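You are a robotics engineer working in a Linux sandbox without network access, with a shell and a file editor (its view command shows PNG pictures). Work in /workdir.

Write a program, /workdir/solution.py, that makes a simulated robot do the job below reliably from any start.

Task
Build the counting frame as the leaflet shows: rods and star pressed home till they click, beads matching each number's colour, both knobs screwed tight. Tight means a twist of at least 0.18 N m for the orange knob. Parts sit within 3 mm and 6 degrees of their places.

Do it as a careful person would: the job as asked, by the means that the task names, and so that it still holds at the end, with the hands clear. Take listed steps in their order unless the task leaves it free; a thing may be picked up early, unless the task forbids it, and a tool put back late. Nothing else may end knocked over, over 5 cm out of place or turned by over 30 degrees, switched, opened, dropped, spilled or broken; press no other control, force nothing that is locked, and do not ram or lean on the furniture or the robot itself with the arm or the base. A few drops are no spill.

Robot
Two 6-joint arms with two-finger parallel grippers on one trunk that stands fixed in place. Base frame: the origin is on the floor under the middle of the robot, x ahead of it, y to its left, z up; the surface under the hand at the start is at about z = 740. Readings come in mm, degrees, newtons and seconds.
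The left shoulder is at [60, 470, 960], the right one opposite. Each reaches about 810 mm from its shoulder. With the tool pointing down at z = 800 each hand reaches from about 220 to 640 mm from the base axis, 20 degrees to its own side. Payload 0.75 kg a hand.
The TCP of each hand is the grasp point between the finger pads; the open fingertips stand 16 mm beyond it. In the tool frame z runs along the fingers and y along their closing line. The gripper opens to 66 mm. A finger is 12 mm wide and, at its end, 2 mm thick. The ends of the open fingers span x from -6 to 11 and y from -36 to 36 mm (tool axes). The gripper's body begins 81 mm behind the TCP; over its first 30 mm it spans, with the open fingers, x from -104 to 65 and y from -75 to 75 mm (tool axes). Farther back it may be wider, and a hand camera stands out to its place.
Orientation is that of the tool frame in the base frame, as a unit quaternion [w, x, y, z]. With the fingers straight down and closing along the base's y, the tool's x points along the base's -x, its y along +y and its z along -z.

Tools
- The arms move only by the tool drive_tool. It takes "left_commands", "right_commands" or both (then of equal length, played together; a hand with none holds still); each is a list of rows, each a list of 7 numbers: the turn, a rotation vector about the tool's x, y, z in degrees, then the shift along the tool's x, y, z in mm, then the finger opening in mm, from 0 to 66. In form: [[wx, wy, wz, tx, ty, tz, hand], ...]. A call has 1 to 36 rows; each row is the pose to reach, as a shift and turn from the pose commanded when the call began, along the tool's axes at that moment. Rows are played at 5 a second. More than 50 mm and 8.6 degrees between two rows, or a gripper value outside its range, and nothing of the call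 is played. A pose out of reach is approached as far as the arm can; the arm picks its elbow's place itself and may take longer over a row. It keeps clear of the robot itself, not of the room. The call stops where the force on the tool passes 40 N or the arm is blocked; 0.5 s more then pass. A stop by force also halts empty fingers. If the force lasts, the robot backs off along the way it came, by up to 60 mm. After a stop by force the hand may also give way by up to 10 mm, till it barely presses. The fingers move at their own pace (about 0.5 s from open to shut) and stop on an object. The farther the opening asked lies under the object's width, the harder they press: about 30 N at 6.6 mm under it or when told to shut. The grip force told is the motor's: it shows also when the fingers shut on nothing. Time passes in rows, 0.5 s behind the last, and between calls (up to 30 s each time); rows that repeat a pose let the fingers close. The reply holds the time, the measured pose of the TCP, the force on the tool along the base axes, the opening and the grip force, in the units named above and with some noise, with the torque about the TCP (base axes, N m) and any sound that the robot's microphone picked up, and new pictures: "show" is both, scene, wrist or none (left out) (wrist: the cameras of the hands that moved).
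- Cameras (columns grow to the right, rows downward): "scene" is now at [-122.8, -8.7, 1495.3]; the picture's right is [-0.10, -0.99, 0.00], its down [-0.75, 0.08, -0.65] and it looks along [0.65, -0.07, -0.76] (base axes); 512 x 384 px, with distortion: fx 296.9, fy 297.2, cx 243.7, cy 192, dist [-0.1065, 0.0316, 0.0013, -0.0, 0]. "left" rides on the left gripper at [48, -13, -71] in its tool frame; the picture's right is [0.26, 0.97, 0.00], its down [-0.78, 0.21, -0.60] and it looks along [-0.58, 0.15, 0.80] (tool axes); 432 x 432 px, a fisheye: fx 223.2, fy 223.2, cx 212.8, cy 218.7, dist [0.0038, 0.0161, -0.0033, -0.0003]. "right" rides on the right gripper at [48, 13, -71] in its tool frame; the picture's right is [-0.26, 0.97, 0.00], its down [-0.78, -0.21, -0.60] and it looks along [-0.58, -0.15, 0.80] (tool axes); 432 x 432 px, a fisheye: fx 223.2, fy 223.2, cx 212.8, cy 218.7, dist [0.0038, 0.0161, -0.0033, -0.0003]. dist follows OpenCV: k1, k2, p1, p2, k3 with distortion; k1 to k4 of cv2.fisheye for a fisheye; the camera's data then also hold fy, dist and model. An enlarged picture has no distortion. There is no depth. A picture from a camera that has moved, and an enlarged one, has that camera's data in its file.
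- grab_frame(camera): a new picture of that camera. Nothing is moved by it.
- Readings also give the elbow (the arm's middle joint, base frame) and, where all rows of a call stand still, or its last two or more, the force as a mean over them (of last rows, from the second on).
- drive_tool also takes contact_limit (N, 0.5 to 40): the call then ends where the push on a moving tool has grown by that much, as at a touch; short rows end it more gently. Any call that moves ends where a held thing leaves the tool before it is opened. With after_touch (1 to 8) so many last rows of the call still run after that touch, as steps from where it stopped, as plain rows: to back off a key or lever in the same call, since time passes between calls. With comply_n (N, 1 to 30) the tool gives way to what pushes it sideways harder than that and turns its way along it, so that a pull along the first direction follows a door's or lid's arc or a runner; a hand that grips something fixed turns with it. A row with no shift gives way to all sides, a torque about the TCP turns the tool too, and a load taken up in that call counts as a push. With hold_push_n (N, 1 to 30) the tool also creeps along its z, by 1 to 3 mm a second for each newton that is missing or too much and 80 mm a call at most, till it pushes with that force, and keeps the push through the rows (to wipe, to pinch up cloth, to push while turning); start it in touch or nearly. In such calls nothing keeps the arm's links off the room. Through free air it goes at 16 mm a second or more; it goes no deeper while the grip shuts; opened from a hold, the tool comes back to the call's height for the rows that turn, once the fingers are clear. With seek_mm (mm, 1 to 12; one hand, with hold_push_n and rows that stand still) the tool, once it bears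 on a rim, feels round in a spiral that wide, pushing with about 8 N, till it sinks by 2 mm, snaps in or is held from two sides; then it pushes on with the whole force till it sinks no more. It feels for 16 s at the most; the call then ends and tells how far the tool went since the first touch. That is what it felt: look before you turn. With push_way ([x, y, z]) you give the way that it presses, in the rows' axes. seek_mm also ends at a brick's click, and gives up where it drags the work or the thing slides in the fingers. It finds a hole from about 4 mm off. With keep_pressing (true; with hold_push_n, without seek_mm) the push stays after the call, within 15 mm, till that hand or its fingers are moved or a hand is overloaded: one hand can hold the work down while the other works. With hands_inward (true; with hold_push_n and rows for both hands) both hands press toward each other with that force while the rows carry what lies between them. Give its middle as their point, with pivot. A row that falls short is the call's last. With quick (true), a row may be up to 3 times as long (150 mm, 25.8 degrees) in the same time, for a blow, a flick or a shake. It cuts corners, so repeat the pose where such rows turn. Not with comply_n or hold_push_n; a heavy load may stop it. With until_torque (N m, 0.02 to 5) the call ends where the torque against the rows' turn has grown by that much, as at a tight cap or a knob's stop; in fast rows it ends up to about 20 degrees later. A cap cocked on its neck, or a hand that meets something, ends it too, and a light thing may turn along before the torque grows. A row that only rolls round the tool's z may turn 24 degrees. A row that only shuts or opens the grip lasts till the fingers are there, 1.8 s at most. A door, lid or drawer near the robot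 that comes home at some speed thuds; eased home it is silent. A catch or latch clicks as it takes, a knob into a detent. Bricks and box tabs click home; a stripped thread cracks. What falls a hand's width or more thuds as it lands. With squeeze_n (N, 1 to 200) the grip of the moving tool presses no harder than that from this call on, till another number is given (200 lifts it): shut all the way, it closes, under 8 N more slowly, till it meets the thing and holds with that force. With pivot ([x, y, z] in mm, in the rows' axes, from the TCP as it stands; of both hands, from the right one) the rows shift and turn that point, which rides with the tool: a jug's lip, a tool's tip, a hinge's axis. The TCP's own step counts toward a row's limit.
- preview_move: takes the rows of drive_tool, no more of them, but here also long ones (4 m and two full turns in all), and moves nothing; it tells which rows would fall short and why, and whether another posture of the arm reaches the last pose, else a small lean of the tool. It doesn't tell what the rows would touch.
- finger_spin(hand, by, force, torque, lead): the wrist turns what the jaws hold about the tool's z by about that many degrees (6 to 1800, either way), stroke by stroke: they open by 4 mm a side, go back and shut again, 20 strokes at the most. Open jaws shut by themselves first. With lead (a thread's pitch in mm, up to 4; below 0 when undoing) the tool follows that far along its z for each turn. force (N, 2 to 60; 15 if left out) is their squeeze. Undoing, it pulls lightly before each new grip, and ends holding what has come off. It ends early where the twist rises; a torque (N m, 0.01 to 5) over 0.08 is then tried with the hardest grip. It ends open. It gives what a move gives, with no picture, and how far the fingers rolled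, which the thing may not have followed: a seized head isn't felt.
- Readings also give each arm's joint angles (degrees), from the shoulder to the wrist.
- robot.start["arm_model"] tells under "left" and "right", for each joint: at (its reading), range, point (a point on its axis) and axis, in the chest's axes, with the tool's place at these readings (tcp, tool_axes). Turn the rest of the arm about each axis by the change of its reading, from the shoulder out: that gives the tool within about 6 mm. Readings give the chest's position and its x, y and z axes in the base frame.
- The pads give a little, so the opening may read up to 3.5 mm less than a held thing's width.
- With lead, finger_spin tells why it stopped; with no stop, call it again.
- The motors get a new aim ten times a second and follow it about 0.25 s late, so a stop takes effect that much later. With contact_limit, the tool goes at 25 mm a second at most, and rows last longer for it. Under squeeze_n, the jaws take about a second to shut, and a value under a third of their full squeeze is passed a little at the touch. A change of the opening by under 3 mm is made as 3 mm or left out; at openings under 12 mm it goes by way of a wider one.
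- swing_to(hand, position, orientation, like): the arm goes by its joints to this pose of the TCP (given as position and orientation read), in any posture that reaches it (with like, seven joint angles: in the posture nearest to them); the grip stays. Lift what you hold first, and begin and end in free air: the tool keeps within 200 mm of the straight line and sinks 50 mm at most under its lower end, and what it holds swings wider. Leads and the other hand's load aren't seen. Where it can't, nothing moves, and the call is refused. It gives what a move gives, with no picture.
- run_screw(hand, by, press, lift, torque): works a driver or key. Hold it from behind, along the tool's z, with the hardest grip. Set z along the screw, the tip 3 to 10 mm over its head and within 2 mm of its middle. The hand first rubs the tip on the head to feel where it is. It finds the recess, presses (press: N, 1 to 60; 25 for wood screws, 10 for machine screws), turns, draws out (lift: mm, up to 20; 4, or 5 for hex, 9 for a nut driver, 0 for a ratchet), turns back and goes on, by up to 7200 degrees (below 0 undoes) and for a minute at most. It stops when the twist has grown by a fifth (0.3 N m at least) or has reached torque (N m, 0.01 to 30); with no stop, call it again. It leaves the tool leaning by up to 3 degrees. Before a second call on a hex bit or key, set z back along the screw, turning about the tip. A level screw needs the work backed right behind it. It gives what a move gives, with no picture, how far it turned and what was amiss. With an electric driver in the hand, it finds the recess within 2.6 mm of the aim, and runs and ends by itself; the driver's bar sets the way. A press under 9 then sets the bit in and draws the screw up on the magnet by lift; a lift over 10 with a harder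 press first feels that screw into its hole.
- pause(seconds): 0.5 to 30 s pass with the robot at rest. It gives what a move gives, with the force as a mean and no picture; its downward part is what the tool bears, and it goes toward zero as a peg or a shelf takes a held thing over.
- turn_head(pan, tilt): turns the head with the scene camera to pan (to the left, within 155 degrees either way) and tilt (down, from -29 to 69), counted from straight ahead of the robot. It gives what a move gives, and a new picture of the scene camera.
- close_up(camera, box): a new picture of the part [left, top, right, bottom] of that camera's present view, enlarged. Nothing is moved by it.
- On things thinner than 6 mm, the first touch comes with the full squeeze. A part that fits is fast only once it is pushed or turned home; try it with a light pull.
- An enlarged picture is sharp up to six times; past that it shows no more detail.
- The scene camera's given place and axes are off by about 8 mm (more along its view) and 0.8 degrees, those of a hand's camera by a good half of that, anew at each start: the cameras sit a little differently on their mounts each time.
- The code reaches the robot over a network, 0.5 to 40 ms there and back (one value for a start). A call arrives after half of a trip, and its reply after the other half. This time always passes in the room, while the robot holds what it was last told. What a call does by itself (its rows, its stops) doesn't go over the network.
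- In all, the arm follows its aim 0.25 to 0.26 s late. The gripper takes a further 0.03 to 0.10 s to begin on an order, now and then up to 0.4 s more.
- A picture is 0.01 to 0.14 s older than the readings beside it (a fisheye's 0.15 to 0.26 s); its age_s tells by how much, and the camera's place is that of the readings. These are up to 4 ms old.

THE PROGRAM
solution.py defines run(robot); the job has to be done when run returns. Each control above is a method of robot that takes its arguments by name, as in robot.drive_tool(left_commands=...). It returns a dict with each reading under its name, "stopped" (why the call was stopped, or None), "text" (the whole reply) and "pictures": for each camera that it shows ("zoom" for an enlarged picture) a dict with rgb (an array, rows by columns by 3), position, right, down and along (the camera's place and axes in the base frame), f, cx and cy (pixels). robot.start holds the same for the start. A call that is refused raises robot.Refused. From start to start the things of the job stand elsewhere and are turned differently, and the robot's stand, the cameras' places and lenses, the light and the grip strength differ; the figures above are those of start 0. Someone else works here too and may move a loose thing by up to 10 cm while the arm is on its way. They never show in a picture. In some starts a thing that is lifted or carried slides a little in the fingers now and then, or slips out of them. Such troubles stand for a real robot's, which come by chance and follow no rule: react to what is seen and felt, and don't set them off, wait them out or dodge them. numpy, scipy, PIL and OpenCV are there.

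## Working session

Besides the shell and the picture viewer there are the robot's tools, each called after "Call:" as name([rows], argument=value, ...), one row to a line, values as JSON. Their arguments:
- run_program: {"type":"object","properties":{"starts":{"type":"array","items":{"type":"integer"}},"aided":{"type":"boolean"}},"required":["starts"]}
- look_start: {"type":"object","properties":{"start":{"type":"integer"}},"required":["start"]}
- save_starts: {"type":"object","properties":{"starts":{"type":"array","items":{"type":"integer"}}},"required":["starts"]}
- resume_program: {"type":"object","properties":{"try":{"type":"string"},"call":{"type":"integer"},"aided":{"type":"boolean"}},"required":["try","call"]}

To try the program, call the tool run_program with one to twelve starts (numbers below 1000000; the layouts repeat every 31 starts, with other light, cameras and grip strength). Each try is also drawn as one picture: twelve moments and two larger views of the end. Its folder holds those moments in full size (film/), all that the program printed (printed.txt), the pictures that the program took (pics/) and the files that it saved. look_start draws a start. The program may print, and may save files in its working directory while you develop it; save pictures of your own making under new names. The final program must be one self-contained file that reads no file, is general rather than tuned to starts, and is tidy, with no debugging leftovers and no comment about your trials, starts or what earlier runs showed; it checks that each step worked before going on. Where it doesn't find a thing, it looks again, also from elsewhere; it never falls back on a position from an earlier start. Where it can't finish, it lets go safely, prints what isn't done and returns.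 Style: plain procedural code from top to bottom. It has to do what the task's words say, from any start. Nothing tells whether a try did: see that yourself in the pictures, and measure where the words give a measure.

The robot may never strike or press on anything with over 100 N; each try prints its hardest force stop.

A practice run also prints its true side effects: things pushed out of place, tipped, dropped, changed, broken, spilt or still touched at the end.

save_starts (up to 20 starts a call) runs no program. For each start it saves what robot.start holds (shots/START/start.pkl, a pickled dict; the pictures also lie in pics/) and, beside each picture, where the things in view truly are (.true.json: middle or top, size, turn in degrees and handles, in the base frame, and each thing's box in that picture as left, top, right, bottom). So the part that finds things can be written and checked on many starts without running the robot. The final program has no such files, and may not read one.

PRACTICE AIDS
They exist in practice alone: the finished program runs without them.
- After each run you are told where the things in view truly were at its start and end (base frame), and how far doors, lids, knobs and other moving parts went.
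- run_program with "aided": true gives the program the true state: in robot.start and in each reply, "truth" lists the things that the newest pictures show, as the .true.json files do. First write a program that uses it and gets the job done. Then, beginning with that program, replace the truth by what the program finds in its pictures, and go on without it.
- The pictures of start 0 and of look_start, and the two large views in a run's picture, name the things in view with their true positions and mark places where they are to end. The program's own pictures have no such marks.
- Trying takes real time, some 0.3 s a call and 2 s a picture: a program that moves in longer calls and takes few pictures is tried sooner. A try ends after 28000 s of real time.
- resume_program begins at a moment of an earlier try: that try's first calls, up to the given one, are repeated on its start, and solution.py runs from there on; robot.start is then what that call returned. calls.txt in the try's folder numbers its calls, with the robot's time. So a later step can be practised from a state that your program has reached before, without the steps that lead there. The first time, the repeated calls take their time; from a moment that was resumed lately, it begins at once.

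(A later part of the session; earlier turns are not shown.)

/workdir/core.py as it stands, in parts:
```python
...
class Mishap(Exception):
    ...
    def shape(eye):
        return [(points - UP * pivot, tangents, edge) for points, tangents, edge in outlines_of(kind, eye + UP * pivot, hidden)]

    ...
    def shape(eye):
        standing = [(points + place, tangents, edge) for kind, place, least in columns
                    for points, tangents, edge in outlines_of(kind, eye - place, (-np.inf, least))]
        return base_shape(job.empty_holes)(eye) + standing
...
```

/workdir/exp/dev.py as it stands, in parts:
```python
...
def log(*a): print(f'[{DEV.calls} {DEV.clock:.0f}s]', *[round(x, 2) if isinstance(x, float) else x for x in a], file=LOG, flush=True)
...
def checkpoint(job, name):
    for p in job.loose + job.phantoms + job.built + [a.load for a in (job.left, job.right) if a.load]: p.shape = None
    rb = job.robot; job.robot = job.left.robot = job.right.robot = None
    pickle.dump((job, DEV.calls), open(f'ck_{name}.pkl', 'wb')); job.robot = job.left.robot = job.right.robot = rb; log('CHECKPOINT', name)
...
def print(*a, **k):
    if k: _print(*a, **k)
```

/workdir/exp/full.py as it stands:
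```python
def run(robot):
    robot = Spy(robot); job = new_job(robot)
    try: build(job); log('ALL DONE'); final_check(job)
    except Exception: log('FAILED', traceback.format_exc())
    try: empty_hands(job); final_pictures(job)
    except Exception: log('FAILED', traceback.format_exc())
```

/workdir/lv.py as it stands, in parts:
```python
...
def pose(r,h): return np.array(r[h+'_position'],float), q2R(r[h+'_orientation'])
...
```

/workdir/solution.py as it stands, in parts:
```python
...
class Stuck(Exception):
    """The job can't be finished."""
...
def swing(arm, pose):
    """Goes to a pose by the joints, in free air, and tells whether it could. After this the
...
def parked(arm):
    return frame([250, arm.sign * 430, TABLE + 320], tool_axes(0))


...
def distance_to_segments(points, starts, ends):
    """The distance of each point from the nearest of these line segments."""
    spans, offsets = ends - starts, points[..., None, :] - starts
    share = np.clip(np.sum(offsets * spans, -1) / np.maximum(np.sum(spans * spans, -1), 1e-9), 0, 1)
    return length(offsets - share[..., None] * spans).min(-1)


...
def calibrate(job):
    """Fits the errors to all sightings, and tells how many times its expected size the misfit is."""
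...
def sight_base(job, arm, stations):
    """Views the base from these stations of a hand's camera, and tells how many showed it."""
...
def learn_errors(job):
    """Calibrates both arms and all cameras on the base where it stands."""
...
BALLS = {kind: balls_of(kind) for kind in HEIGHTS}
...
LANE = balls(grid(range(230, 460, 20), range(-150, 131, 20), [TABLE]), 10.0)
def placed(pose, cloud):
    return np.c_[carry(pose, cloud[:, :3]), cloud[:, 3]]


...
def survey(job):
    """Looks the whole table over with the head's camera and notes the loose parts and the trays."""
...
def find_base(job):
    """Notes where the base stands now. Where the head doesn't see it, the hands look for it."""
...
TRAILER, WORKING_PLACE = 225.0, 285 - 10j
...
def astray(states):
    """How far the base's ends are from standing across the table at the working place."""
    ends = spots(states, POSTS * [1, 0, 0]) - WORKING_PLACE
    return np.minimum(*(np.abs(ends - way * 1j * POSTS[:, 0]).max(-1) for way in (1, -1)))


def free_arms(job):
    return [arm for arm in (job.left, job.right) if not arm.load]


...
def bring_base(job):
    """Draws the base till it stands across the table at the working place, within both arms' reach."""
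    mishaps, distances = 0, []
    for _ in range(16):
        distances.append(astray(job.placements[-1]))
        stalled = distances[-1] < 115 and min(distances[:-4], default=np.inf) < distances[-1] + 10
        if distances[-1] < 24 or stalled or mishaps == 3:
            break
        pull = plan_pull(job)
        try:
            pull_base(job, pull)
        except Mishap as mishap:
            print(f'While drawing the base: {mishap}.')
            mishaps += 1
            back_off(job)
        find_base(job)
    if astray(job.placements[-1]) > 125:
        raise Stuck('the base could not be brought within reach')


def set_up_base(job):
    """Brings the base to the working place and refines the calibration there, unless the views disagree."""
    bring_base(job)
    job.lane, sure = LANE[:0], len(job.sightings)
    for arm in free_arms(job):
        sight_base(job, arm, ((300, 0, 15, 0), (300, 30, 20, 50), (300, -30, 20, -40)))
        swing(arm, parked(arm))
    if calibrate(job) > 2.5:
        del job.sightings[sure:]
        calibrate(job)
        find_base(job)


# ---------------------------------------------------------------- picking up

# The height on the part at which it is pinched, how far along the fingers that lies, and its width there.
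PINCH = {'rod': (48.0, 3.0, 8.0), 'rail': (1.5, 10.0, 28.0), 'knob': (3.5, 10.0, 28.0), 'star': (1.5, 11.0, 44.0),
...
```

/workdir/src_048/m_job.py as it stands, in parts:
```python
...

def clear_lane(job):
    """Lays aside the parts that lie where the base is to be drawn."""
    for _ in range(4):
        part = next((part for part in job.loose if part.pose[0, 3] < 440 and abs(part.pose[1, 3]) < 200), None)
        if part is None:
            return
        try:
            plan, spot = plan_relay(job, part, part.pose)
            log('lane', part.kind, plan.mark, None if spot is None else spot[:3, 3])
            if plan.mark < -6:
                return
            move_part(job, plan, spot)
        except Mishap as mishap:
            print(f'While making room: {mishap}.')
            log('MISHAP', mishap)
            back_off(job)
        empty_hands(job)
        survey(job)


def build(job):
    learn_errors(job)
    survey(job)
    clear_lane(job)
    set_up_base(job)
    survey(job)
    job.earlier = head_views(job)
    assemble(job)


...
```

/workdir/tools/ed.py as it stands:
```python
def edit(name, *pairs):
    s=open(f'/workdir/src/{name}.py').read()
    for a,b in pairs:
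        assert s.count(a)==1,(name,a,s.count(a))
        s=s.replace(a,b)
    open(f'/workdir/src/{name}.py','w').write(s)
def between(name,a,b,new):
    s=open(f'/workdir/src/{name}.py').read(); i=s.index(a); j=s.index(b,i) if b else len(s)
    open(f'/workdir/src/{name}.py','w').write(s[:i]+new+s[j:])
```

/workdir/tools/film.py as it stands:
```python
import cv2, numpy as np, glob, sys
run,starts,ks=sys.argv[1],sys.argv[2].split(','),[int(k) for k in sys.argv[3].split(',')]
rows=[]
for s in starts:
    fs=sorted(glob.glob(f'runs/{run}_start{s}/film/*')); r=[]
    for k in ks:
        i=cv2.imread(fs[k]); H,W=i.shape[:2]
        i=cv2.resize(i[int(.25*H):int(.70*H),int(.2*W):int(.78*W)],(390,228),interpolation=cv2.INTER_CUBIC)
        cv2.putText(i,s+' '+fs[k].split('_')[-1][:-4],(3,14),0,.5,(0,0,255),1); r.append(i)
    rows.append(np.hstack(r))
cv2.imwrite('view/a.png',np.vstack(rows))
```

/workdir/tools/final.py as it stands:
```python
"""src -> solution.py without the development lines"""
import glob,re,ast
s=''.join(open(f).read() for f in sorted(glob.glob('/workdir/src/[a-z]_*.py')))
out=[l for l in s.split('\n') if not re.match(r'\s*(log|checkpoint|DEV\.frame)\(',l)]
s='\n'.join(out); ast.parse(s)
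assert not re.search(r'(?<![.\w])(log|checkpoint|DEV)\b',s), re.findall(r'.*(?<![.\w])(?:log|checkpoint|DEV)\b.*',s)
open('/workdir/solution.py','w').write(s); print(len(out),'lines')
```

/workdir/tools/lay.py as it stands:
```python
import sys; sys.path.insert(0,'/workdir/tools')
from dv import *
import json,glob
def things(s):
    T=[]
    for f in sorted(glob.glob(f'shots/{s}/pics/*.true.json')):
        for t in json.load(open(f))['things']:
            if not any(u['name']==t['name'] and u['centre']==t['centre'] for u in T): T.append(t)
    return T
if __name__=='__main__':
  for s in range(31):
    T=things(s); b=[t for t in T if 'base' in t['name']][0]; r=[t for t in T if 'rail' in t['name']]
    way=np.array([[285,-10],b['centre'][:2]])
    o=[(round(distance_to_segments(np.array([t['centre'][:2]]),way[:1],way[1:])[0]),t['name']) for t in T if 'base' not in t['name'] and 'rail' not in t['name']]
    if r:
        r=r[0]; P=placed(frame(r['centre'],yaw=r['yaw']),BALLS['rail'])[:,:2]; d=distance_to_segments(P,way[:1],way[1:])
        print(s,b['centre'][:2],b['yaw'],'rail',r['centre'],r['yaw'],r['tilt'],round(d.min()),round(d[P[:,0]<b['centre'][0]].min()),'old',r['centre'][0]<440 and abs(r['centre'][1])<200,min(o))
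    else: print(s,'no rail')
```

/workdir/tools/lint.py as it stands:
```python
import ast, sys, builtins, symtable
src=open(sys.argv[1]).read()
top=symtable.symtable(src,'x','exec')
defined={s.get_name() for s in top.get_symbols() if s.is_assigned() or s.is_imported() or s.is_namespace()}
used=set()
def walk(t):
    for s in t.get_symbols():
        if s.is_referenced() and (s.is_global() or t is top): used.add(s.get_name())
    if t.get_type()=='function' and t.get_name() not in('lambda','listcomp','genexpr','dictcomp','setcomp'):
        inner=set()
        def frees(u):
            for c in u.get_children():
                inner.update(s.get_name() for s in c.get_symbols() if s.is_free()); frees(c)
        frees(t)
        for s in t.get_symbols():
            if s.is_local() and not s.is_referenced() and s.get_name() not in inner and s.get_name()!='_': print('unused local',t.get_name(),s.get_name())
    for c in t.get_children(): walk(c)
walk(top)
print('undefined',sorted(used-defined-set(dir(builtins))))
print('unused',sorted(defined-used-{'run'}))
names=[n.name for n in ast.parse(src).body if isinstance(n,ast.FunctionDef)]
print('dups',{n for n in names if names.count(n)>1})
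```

```bash
cd /workdir; cat > /tmp/e.py <<'EOF'
import sys; sys.path.insert(0,'/workdir/tools')
from ed import *
between('i_drag',"    if astray(job.placements[-1]) > 125:\n        raise Stuck('the base could not be brought",None,'''    return astray(job.placements[-1]) < 125


def in_lane(job, part, width):
    """Whether a part lies before the base, within this width of its way or of the working place."""
    body, goal = placed(part.pose, BALLS[part.kind])[:, :2], np.array([WORKING_PLACE.real, WORKING_PLACE.imag])
    gaps = distance_to_segments(body, np.array([job.base[:2, 3], goal - [0, 55]]), np.array([goal, goal + [0, 55]]))
    return np.any((gaps < width) & (body[:, 0] < job.base[0, 3]))


def refine_errors(job):
    """Refines the calibration on the base at the working place, unless the views disagree."""
    sure = len(job.sightings)
    for arm in free_arms(job):
        sight_base(job, arm, ((300, 0, 15, 0), (300, 30, 20, 50), (300, -30, 20, -40)))
        swing(arm, parked(arm))
    if calibrate(job) > 2.5:
        del job.sightings[sure:]
        calibrate(job)
        find_base(job)
    log('calibration', job.placements[-1], job.table)
''')
edit('i_drag',('''"""Draws the base till it stands across the table at the working place, within both arms' reach."""''','''"""Draws the base till it stands across the table at the working place. Tells whether it is near enough to that."""'''))
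edit('m_job',("def clear_lane(job):","def clear_lane(job, width):"),
("if part.pose[0, 3] < 440 and abs(part.pose[1, 3]) < 200), None)","if in_lane(job, part, width)), None)"),
('''def build(job):
    learn_errors(job)
    survey(job)
    clear_lane(job)
    set_up_base(job)
''','''def set_up_base(job):
    """Makes room for the base and draws it near. If it doesn't get there, more room is made."""
    for width in (115, 165):
        survey(job)
        clear_lane(job, width)
        if bring_base(job):
            job.lane = LANE[:0]
            return
    raise Stuck('the base could not be brought within reach')


def build(job):
    learn_errors(job)
    set_up_base(job)
    refine_errors(job)
'''))
EOF
python3 /tmp/e.py; cat > exp/lane.py <<'EOF'
_cl = clear_lane
def clear_lane(job, width):
    checkpoint(job, f'lane{width}'); _cl(job, width)
def assemble(job): checkpoint(job, 'rod_1')
def final_check(job): pass
EOF
./build.sh exp/full.py exp/lane.py; python3 tools/lint.py solution.py | tail -3; tail -50 src/m_job.py
```

```text
undefined []
unused ['_', 'balls_of', 'restore', 'star_point', 'stroke_outline', 'time']
dups {'fitted', 'final_check', 'clear_lane', 'assemble', 'look'}
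            put_down(job, arm, min(places, key=lambda place: length(place[:2, 3] - arm.tool[:2, 3])))
        retire(job, arm)


def clear_lane(job, width):
    """Lays aside the parts that lie where the base is to be drawn."""
    for _ in range(4):
        part = next((part for part in job.loose if in_lane(job, part, width)), None)
        if part is None:
            return
        try:
            plan, spot = plan_relay(job, part, part.pose)
            log('lane', part.kind, plan.mark, None if spot is None else spot[:3, 3])
            if plan.mark < -6:
                return
            move_part(job, plan, spot)
        except Mishap as mishap:
            print(f'While making room: {mishap}.')
            log('MISHAP', mishap)
            back_off(job)
        empty_hands(job)
        survey(job)


def set_up_base(job):
    """Makes room for the base and draws it near. If it doesn't get there, more room is made."""
    for width in (115, 165):
        survey(job)
        clear_lane(job, width)
        if bring_base(job):
            job.lane = LANE[:0]
            return
    raise Stuck('the base could not be brought within reach')


def build(job):
    learn_errors(job)
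    set_up_base(job)
    refine_errors(job)
    survey(job)
    job.earlier = head_views(job)
    assemble(job)


def assemble(job):
    for _, kind, seat in STEPS[len(job.built):]:
        checkpoint(job, STEPS[len(job.built)][0].replace(' ', '_'))
        install(job, kind, seat)
        job.built.append(Record(kind=kind, pose=seat))
        job.empty_holes = job.empty_holes[1:]
```

Call:
run_program(starts=[22,30,23,14])

```text
start 22: the program ran to its end; ended at 217 s after 163 calls; force stops 0; side effects: none; picture: runs/051_start22/film.png
truly, at the start (base frame, mm): counting frame base middle [561.0, 22.0, 813.0], turned -85.0 degrees; purple bead middle [578.0, 263.0, 754.0], turned -134.0 degrees; blue bead middle [461.0, 343.0, 754.0], turned -90.0 degrees; blue bead middle [659.0, 310.0, 754.0], turned -90.0 degrees; red bead middle [516.0, 303.0, 754.0], turned 158.0 degrees; red bead middle [659.0, 244.0, 754.0], turned -90.0 degrees; red bead middle [527.0, 376.0, 754.0], turned -90.0 degrees; green bead middle [461.0, 277.0, 754.0], turned -90.0 degrees; green bead middle [659.0, 376.0, 754.0], turned -90.0 degrees; green bead middle [527.0, 244.0, 754.0], turned -90.0 degrees; green bead middle [593.0, 343.0, 754.0], turned -90.0 degrees; top rail middle [440.0, -46.0, 750.0], turned -84.0 degrees; bead rod middle [478.0, -441.0, 812.0], turned -89.0 degrees; bead rod middle [528.0, -440.0, 812.0], turned -89.0 degrees; bead rod middle [578.0, -440.0, 812.0], turned -89.0 degrees; bead rod middle [628.0, -439.0, 812.0], turned -89.0 degrees
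truly, at the end (base frame, mm): counting frame base middle [281.0, -7.0, 813.0], turned -89.0 degrees; purple bead middle [578.0, 263.0, 754.0], turned -134.0 degrees; blue bead middle [461.0, 343.0, 754.0], turned -90.0 degrees; blue bead middle [659.0, 310.0, 754.0], turned -90.0 degrees; red bead middle [516.0, 303.0, 754.0], turned 158.0 degrees; red bead middle [659.0, 244.0, 754.0], turned -90.0 degrees; red bead middle [527.0, 376.0, 754.0], turned -90.0 degrees; green bead middle [461.0, 277.0, 754.0], turned -90.0 degrees; green bead middle [659.0, 376.0, 754.0], turned -90.0 degrees; green bead middle [527.0, 244.0, 754.0], turned -90.0 degrees; green bead middle [593.0, 343.0, 754.0], turned -90.0 degrees; top rail middle [325.0, -331.0, 750.0], turned -80.0 degrees; bead rod middle [478.0, -441.0, 812.0], turned -89.0 degrees; bead rod middle [528.0, -440.0, 812.0], turned -89.0 degrees; bead rod middle [578.0, -440.0, 812.0], turned -89.0 degrees; bead rod middle [628.0, -439.0, 812.0], turned -89.0 degrees

start 30: the program ran to its end; ended at 283 s after 203 calls; force stops 0; side effects: none; picture: runs/051_start30/film.png
truly, at the start (base frame, mm): counting frame base middle [588.0, -101.0, 813.0], turned -87.0 degrees; purple bead middle [560.0, 203.0, 754.0], turned -93.0 degrees; blue bead middle [431.0, 275.0, 754.0], turned -93.0 degrees; blue bead middle [627.0, 233.0, 754.0], turned -93.0 degrees; red bead middle [507.0, 240.0, 754.0], turned 106.0 degrees; red bead middle [624.0, 167.0, 754.0], turned -93.0 degrees; red bead middle [498.0, 305.0, 754.0], turned -93.0 degrees; green bead middle [428.0, 209.0, 754.0], turned -93.0 degrees; green bead middle [630.0, 299.0, 754.0], turned -93.0 degrees; green bead middle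 [492.0, 173.0, 754.0], turned -93.0 degrees; green bead middle [571.0, 249.0, 754.0], turned -94.0 degrees; top rail middle [403.0, -210.0, 750.0], turned 63.0 degrees; bead rod middle [485.0, -478.0, 812.0], turned -90.0 degrees; bead rod middle [535.0, -478.0, 812.0], turned -90.0 degrees; bead rod middle [585.0, -478.0, 812.0], turned -90.0 degrees; bead rod middle [635.0, -478.0, 812.0], turned -90.0 degrees
truly, at the end (base frame, mm): counting frame base middle [279.0, -8.0, 813.0], turned -83.0 degrees; purple bead middle [560.0, 203.0, 754.0], turned -93.0 degrees; blue bead middle [431.0, 275.0, 754.0], turned -93.0 degrees; blue bead middle [627.0, 233.0, 754.0], turned -93.0 degrees; red bead middle [507.0, 240.0, 754.0], turned 106.0 degrees; red bead middle [624.0, 167.0, 754.0], turned -93.0 degrees; red bead middle [498.0, 305.0, 754.0], turned -93.0 degrees; green bead middle [428.0, 209.0, 754.0], turned -93.0 degrees; green bead middle [630.0, 299.0, 754.0], turned -93.0 degrees; green bead middle [492.0, 173.0, 754.0], turned -93.0 degrees; green bead middle [571.0, 249.0, 754.0], turned -94.0 degrees; top rail middle [346.0, -265.0, 750.0], turned 37.0 degrees; bead rod middle [485.0, -478.0, 812.0], turned -90.0 degrees; bead rod middle [535.0, -478.0, 812.0], turned -90.0 degrees; bead rod middle [585.0, -478.0, 812.0], turned -90.0 degrees; bead rod middle [635.0, -478.0, 812.0], turned -90.0 degrees

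start 23: the program ran to its end; ended at 230 s after 175 calls; force stops 0; side effects: none; picture: runs/051_start23/film.png
truly, at the start (base frame, mm): counting frame base middle [580.0, 94.0, 813.0], turned -101.0 degrees; purple bead middle [602.0, 387.0, 754.0], turned 75.0 degrees; blue bead middle [447.0, 434.0, 754.0], turned -86.0 degrees; blue bead middle [647.0, 415.0, 754.0], turned -86.0 degrees; red bead middle [515.0, 406.0, 754.0], turned -86.0 degrees; red bead middle [651.0, 349.0, 754.0], turned -86.0 degrees; red bead middle [510.0, 471.0, 754.0], turned -86.0 degrees; green bead middle [452.0, 368.0, 754.0], turned -86.0 degrees; green bead middle [642.0, 481.0, 754.0], turned -86.0 degrees; green bead middle [520.0, 340.0, 754.0], turned -86.0 degrees; green bead middle [578.0, 443.0, 754.0], turned -86.0 degrees; top rail middle [442.0, -71.0, 761.0], turned -97.0 degrees; bead rod middle [485.0, -328.0, 812.0], turned -90.0 degrees; bead rod middle [535.0, -328.0, 812.0], turned -90.0 degrees; bead rod middle [585.0, -328.0, 812.0], turned -90.0 degrees; bead rod middle [635.0, -328.0, 812.0], turned -90.0 degrees
truly, at the end (base frame, mm): counting frame base middle [286.0, -6.0, 813.0], turned -93.0 degrees; purple bead middle [602.0, 387.0, 754.0], turned 75.0 degrees; blue bead middle [447.0, 434.0, 754.0], turned -86.0 degrees; blue bead middle [647.0, 415.0, 754.0], turned -86.0 degrees; red bead middle [515.0, 406.0, 754.0], turned -86.0 degrees; red bead middle [651.0, 349.0, 754.0], turned -86.0 degrees; red bead middle [510.0, 471.0, 754.0], turned -86.0 degrees; green bead middle [452.0, 368.0, 754.0], turned -86.0 degrees; green bead middle [642.0, 481.0, 754.0], turned -86.0 degrees; green bead middle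 [520.0, 340.0, 754.0], turned -86.0 degrees; green bead middle [578.0, 443.0, 754.0], turned -86.0 degrees; top rail middle [349.0, -324.0, 750.0], turned -89.0 degrees; bead rod middle [485.0, -328.0, 812.0], turned -90.0 degrees; bead rod middle [535.0, -328.0, 812.0], turned -90.0 degrees; bead rod middle [585.0, -328.0, 812.0], turned -90.0 degrees; bead rod middle [635.0, -328.0, 812.0], turned -90.0 degrees

start 14: the program ran to its end; ended at 175 s after 140 calls; force stops 0; side effects: none; picture: runs/051_start14/film.png
truly, at the start (base frame, mm): counting frame base middle [536.0, 103.0, 813.0], turned -126.0 degrees; purple bead middle [591.0, 398.0, 754.0], turned 10.0 degrees; blue bead middle [461.0, 443.0, 754.0], turned -90.0 degrees; blue bead middle [659.0, 410.0, 754.0], turned -90.0 degrees; red bead middle [507.0, 407.0, 754.0], turned -15.0 degrees; red bead middle [659.0, 344.0, 754.0], turned -90.0 degrees; red bead middle [527.0, 476.0, 754.0], turned -90.0 degrees; green bead middle [461.0, 377.0, 754.0], turned -90.0 degrees; green bead middle [659.0, 476.0, 754.0], turned -90.0 degrees; green bead middle [527.0, 344.0, 754.0], turned -90.0 degrees; green bead middle [583.0, 462.0, 754.0], turned 76.0 degrees; top rail middle [503.0, -116.0, 764.0], turned -117.0 degrees; bead rod middle [480.0, -328.0, 812.0], turned -90.0 degrees; bead rod middle [530.0, -328.0, 812.0], turned -90.0 degrees; bead rod middle [580.0, -328.0, 812.0], turned -90.0 degrees; bead rod middle [629.0, -328.0, 812.0], turned -90.0 degrees
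truly, at the end (base frame, mm): counting frame base middle [281.0, -4.0, 813.0], turned -95.0 degrees; purple bead middle [591.0, 398.0, 754.0], turned 10.0 degrees; blue bead middle [461.0, 443.0, 754.0], turned -90.0 degrees; blue bead middle [659.0, 410.0, 754.0], turned -90.0 degrees; red bead middle [507.0, 407.0, 754.0], turned -15.0 degrees; red bead middle [659.0, 344.0, 754.0], turned -90.0 degrees; red bead middle [527.0, 476.0, 754.0], turned -90.0 degrees; green bead middle [461.0, 377.0, 754.0], turned -90.0 degrees; green bead middle [659.0, 476.0, 754.0], turned -90.0 degrees; green bead middle [527.0, 344.0, 754.0], turned -90.0 degrees; green bead middle [583.0, 462.0, 754.0], turned 76.0 degrees; top rail middle [503.0, -116.0, 764.0], turned -117.0 degrees; bead rod middle [480.0, -328.0, 812.0], turned -90.0 degrees; bead rod middle [530.0, -328.0, 812.0], turned -90.0 degrees; bead rod middle [580.0, -328.0, 812.0], turned -90.0 degrees; bead rod middle [629.0, -328.0, 812.0], turned -90.0 degrees
```

```bash
cd /workdir; for s in 22 30 23; do echo == $s; grep -E "lane|state|MISHAP|calibration|PICK" runs/051_start$s/log.txt | cut -c1-170; done; python3 tools/final.py
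python3 - <<'EOF'
import cv2, numpy as np, glob
ims=[]
for s in (20,21,23,24,25,26,27,28,29,30):
    i=cv2.imread(sorted(glob.glob(f'runs/049_start{s}/film/*'))[-1]); H,W=i.shape[:2]
    i=cv2.resize(i[int(.44*H):int(.71*H),int(.33*W):int(.64*W)],(390,255),interpolation=cv2.INTER_CUBIC); cv2.putText(i,str(s),(3,14),0,.5,(0,0,255),1); ims.append(i)
print(H,W)
cv2.imwrite('view/a.png',np.vstack([np.hstack(ims[:5]),np.hstack(ims[5:])]))
EOF
```

```text
== 22
[52 52s] CHECKPOINT lane115
[52 52s] lane rail 2.94 [ 340.   -330.    746.59]
[52 52s] PICK rail right 2.94 46.0 [ 49.31  59.55  49.56  -3.35  71.83 -46.06] tilt 0.17 [442.89 -45.42 748.36]
[74 89s] state [565.84  22.89 -85.2 ] pull [  1. 180. 130.] expect [ 504.97   19.13 -117.81]
[88 118s] state [ 502.99   21.18 -112.98] pull [  0. 210. 130.] expect [430.86 -59.55 -92.71]
[101 144s] state [431.5  -55.54 -93.92] pull [  0. 180. 130.] expect [370.5  -50.75 -61.35]
[114 168s] state [360.17 -53.33 -65.79] pull [  1. 165. 130.] expect [288.8   -0.86 -92.69]
[150 213s] calibration [283.12  -6.56 -89.05] 740.67
== 30
[49 47s] CHECKPOINT lane115
[49 47s] lane rail 4.63 [ 340.   -270.    746.36]
[49 47s] PICK rail right 4.63 46.0 [ 38.2   33.71 102.64  -1.1   41.16 -26.95] tilt 0.25 [ 400.05 -216.07  746.87]
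[71 79s] state [ 587.39 -111.57  -88.34] pull [  0. 180.  80.] expect [ 550.63 -109.01  -68.11]
[85 109s] state [ 540.79 -103.49  -70.05] pull [  0. 195.  80.] expect [ 503.59 -108.31  -49.92]
[98 133s] state [ 498.88 -108.1   -51.77] pull [  0. 150. 130.] expect [408.73 -26.6  -38.8 ]
[111 159s] state [421.58 -25.41 -35.22] pull [  1. 195.  80.] expect [363.01 -18.93 -50.6 ]
[125 185s] state [364.23 -27.43 -47.01] pull [ 0. 90. 45.] expect [353.25  10.82 -53.  ]
[138 206s] state [353.21   8.72 -52.47] pull [  1. 225.  80.] expect [331.34 -22.71 -72.48]
[154 236s] state [324.68 -23.41 -69.37] pull [  1. 180.  80.] expect [283.24  -9.77 -88.46]
[190 279s] calibration [279.59 -11.99 -84.26] 740.28
== 23
[50 48s] CHECKPOINT lane115
[50 48s] lane rail 3.63 [ 340.   -330.    747.21]
[50 48s] PICK rail right 3.63 46.0 [ 49.05  53.95  59.03  -5.8   66.89 -39.38] tilt 4.21 [439.1  -81.05 759.12]
[72 83s] state [ 581.9    81.77 -102.69] pull [  1. 165. 130.] expect [ 520.95   91.2  -135.18]
[86 112s] state [ 514.61   95.49 -129.79] pull [  1. 195.  80.] expect [ 458.26   58.7  -142.08]
[99 136s] state [ 462.24   67.19 -141.12] pull [  0. 180. 190.] expect [ 325.92   18.22 -106.85]
[114 164s] state [ 327.69   24.97 -110.56] pull [  0. 195.  80.] expect [283.35  -8.2  -94.14]
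[127 186s] state [277.64  -1.86 -97.78] pull [  1. 330.  20.] expect [285.76 -12.3  -93.5 ]
[162 226s] calibration [284.51 -10.79 -93.79] 741.43
2297 lines
400 640
```

View /workdir/view/a.png

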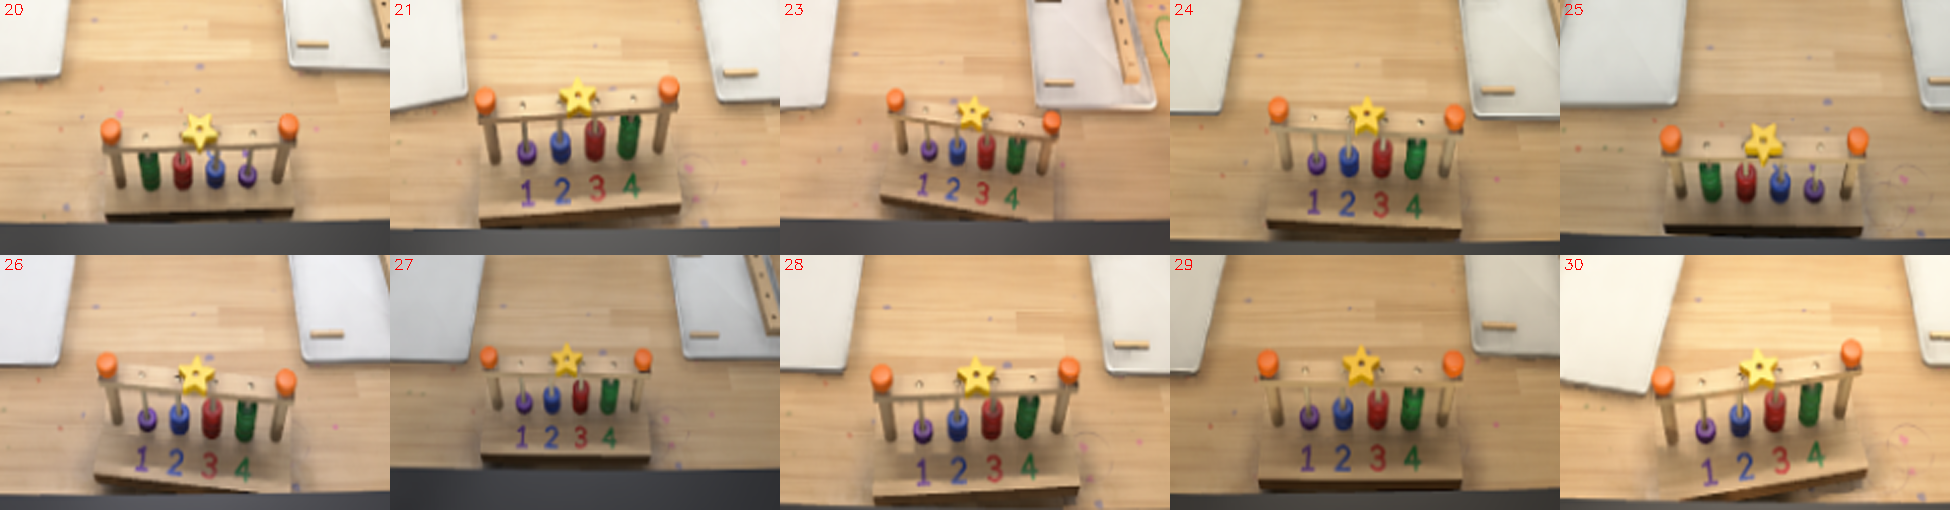

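```bash
cd /workdir; python3 tools/final.py; python3 tools/lint.py solution.py | tail -3; grep -c "log(" solution.py; grep -n "log(" solution.py | cut -c1-120; md5sum solution.py
```

```text
2297 lines
undefined []
unused ['_', 'balls_of', 'star_point', 'stroke_outline']
dups set()
3
871:    shades, tint = np.log(image + 25) * 100, cv2.GaussianBlur(greenness(image), (0, 0), 1.2)
980:    shades = np.log(view.image.sum(-1) + 75) * 100
1642:    shades, best = np.log(view.image + 25) * 100, (-np.inf, None)
fb06d621b361218993077b9c456e55d6  solution.py
```

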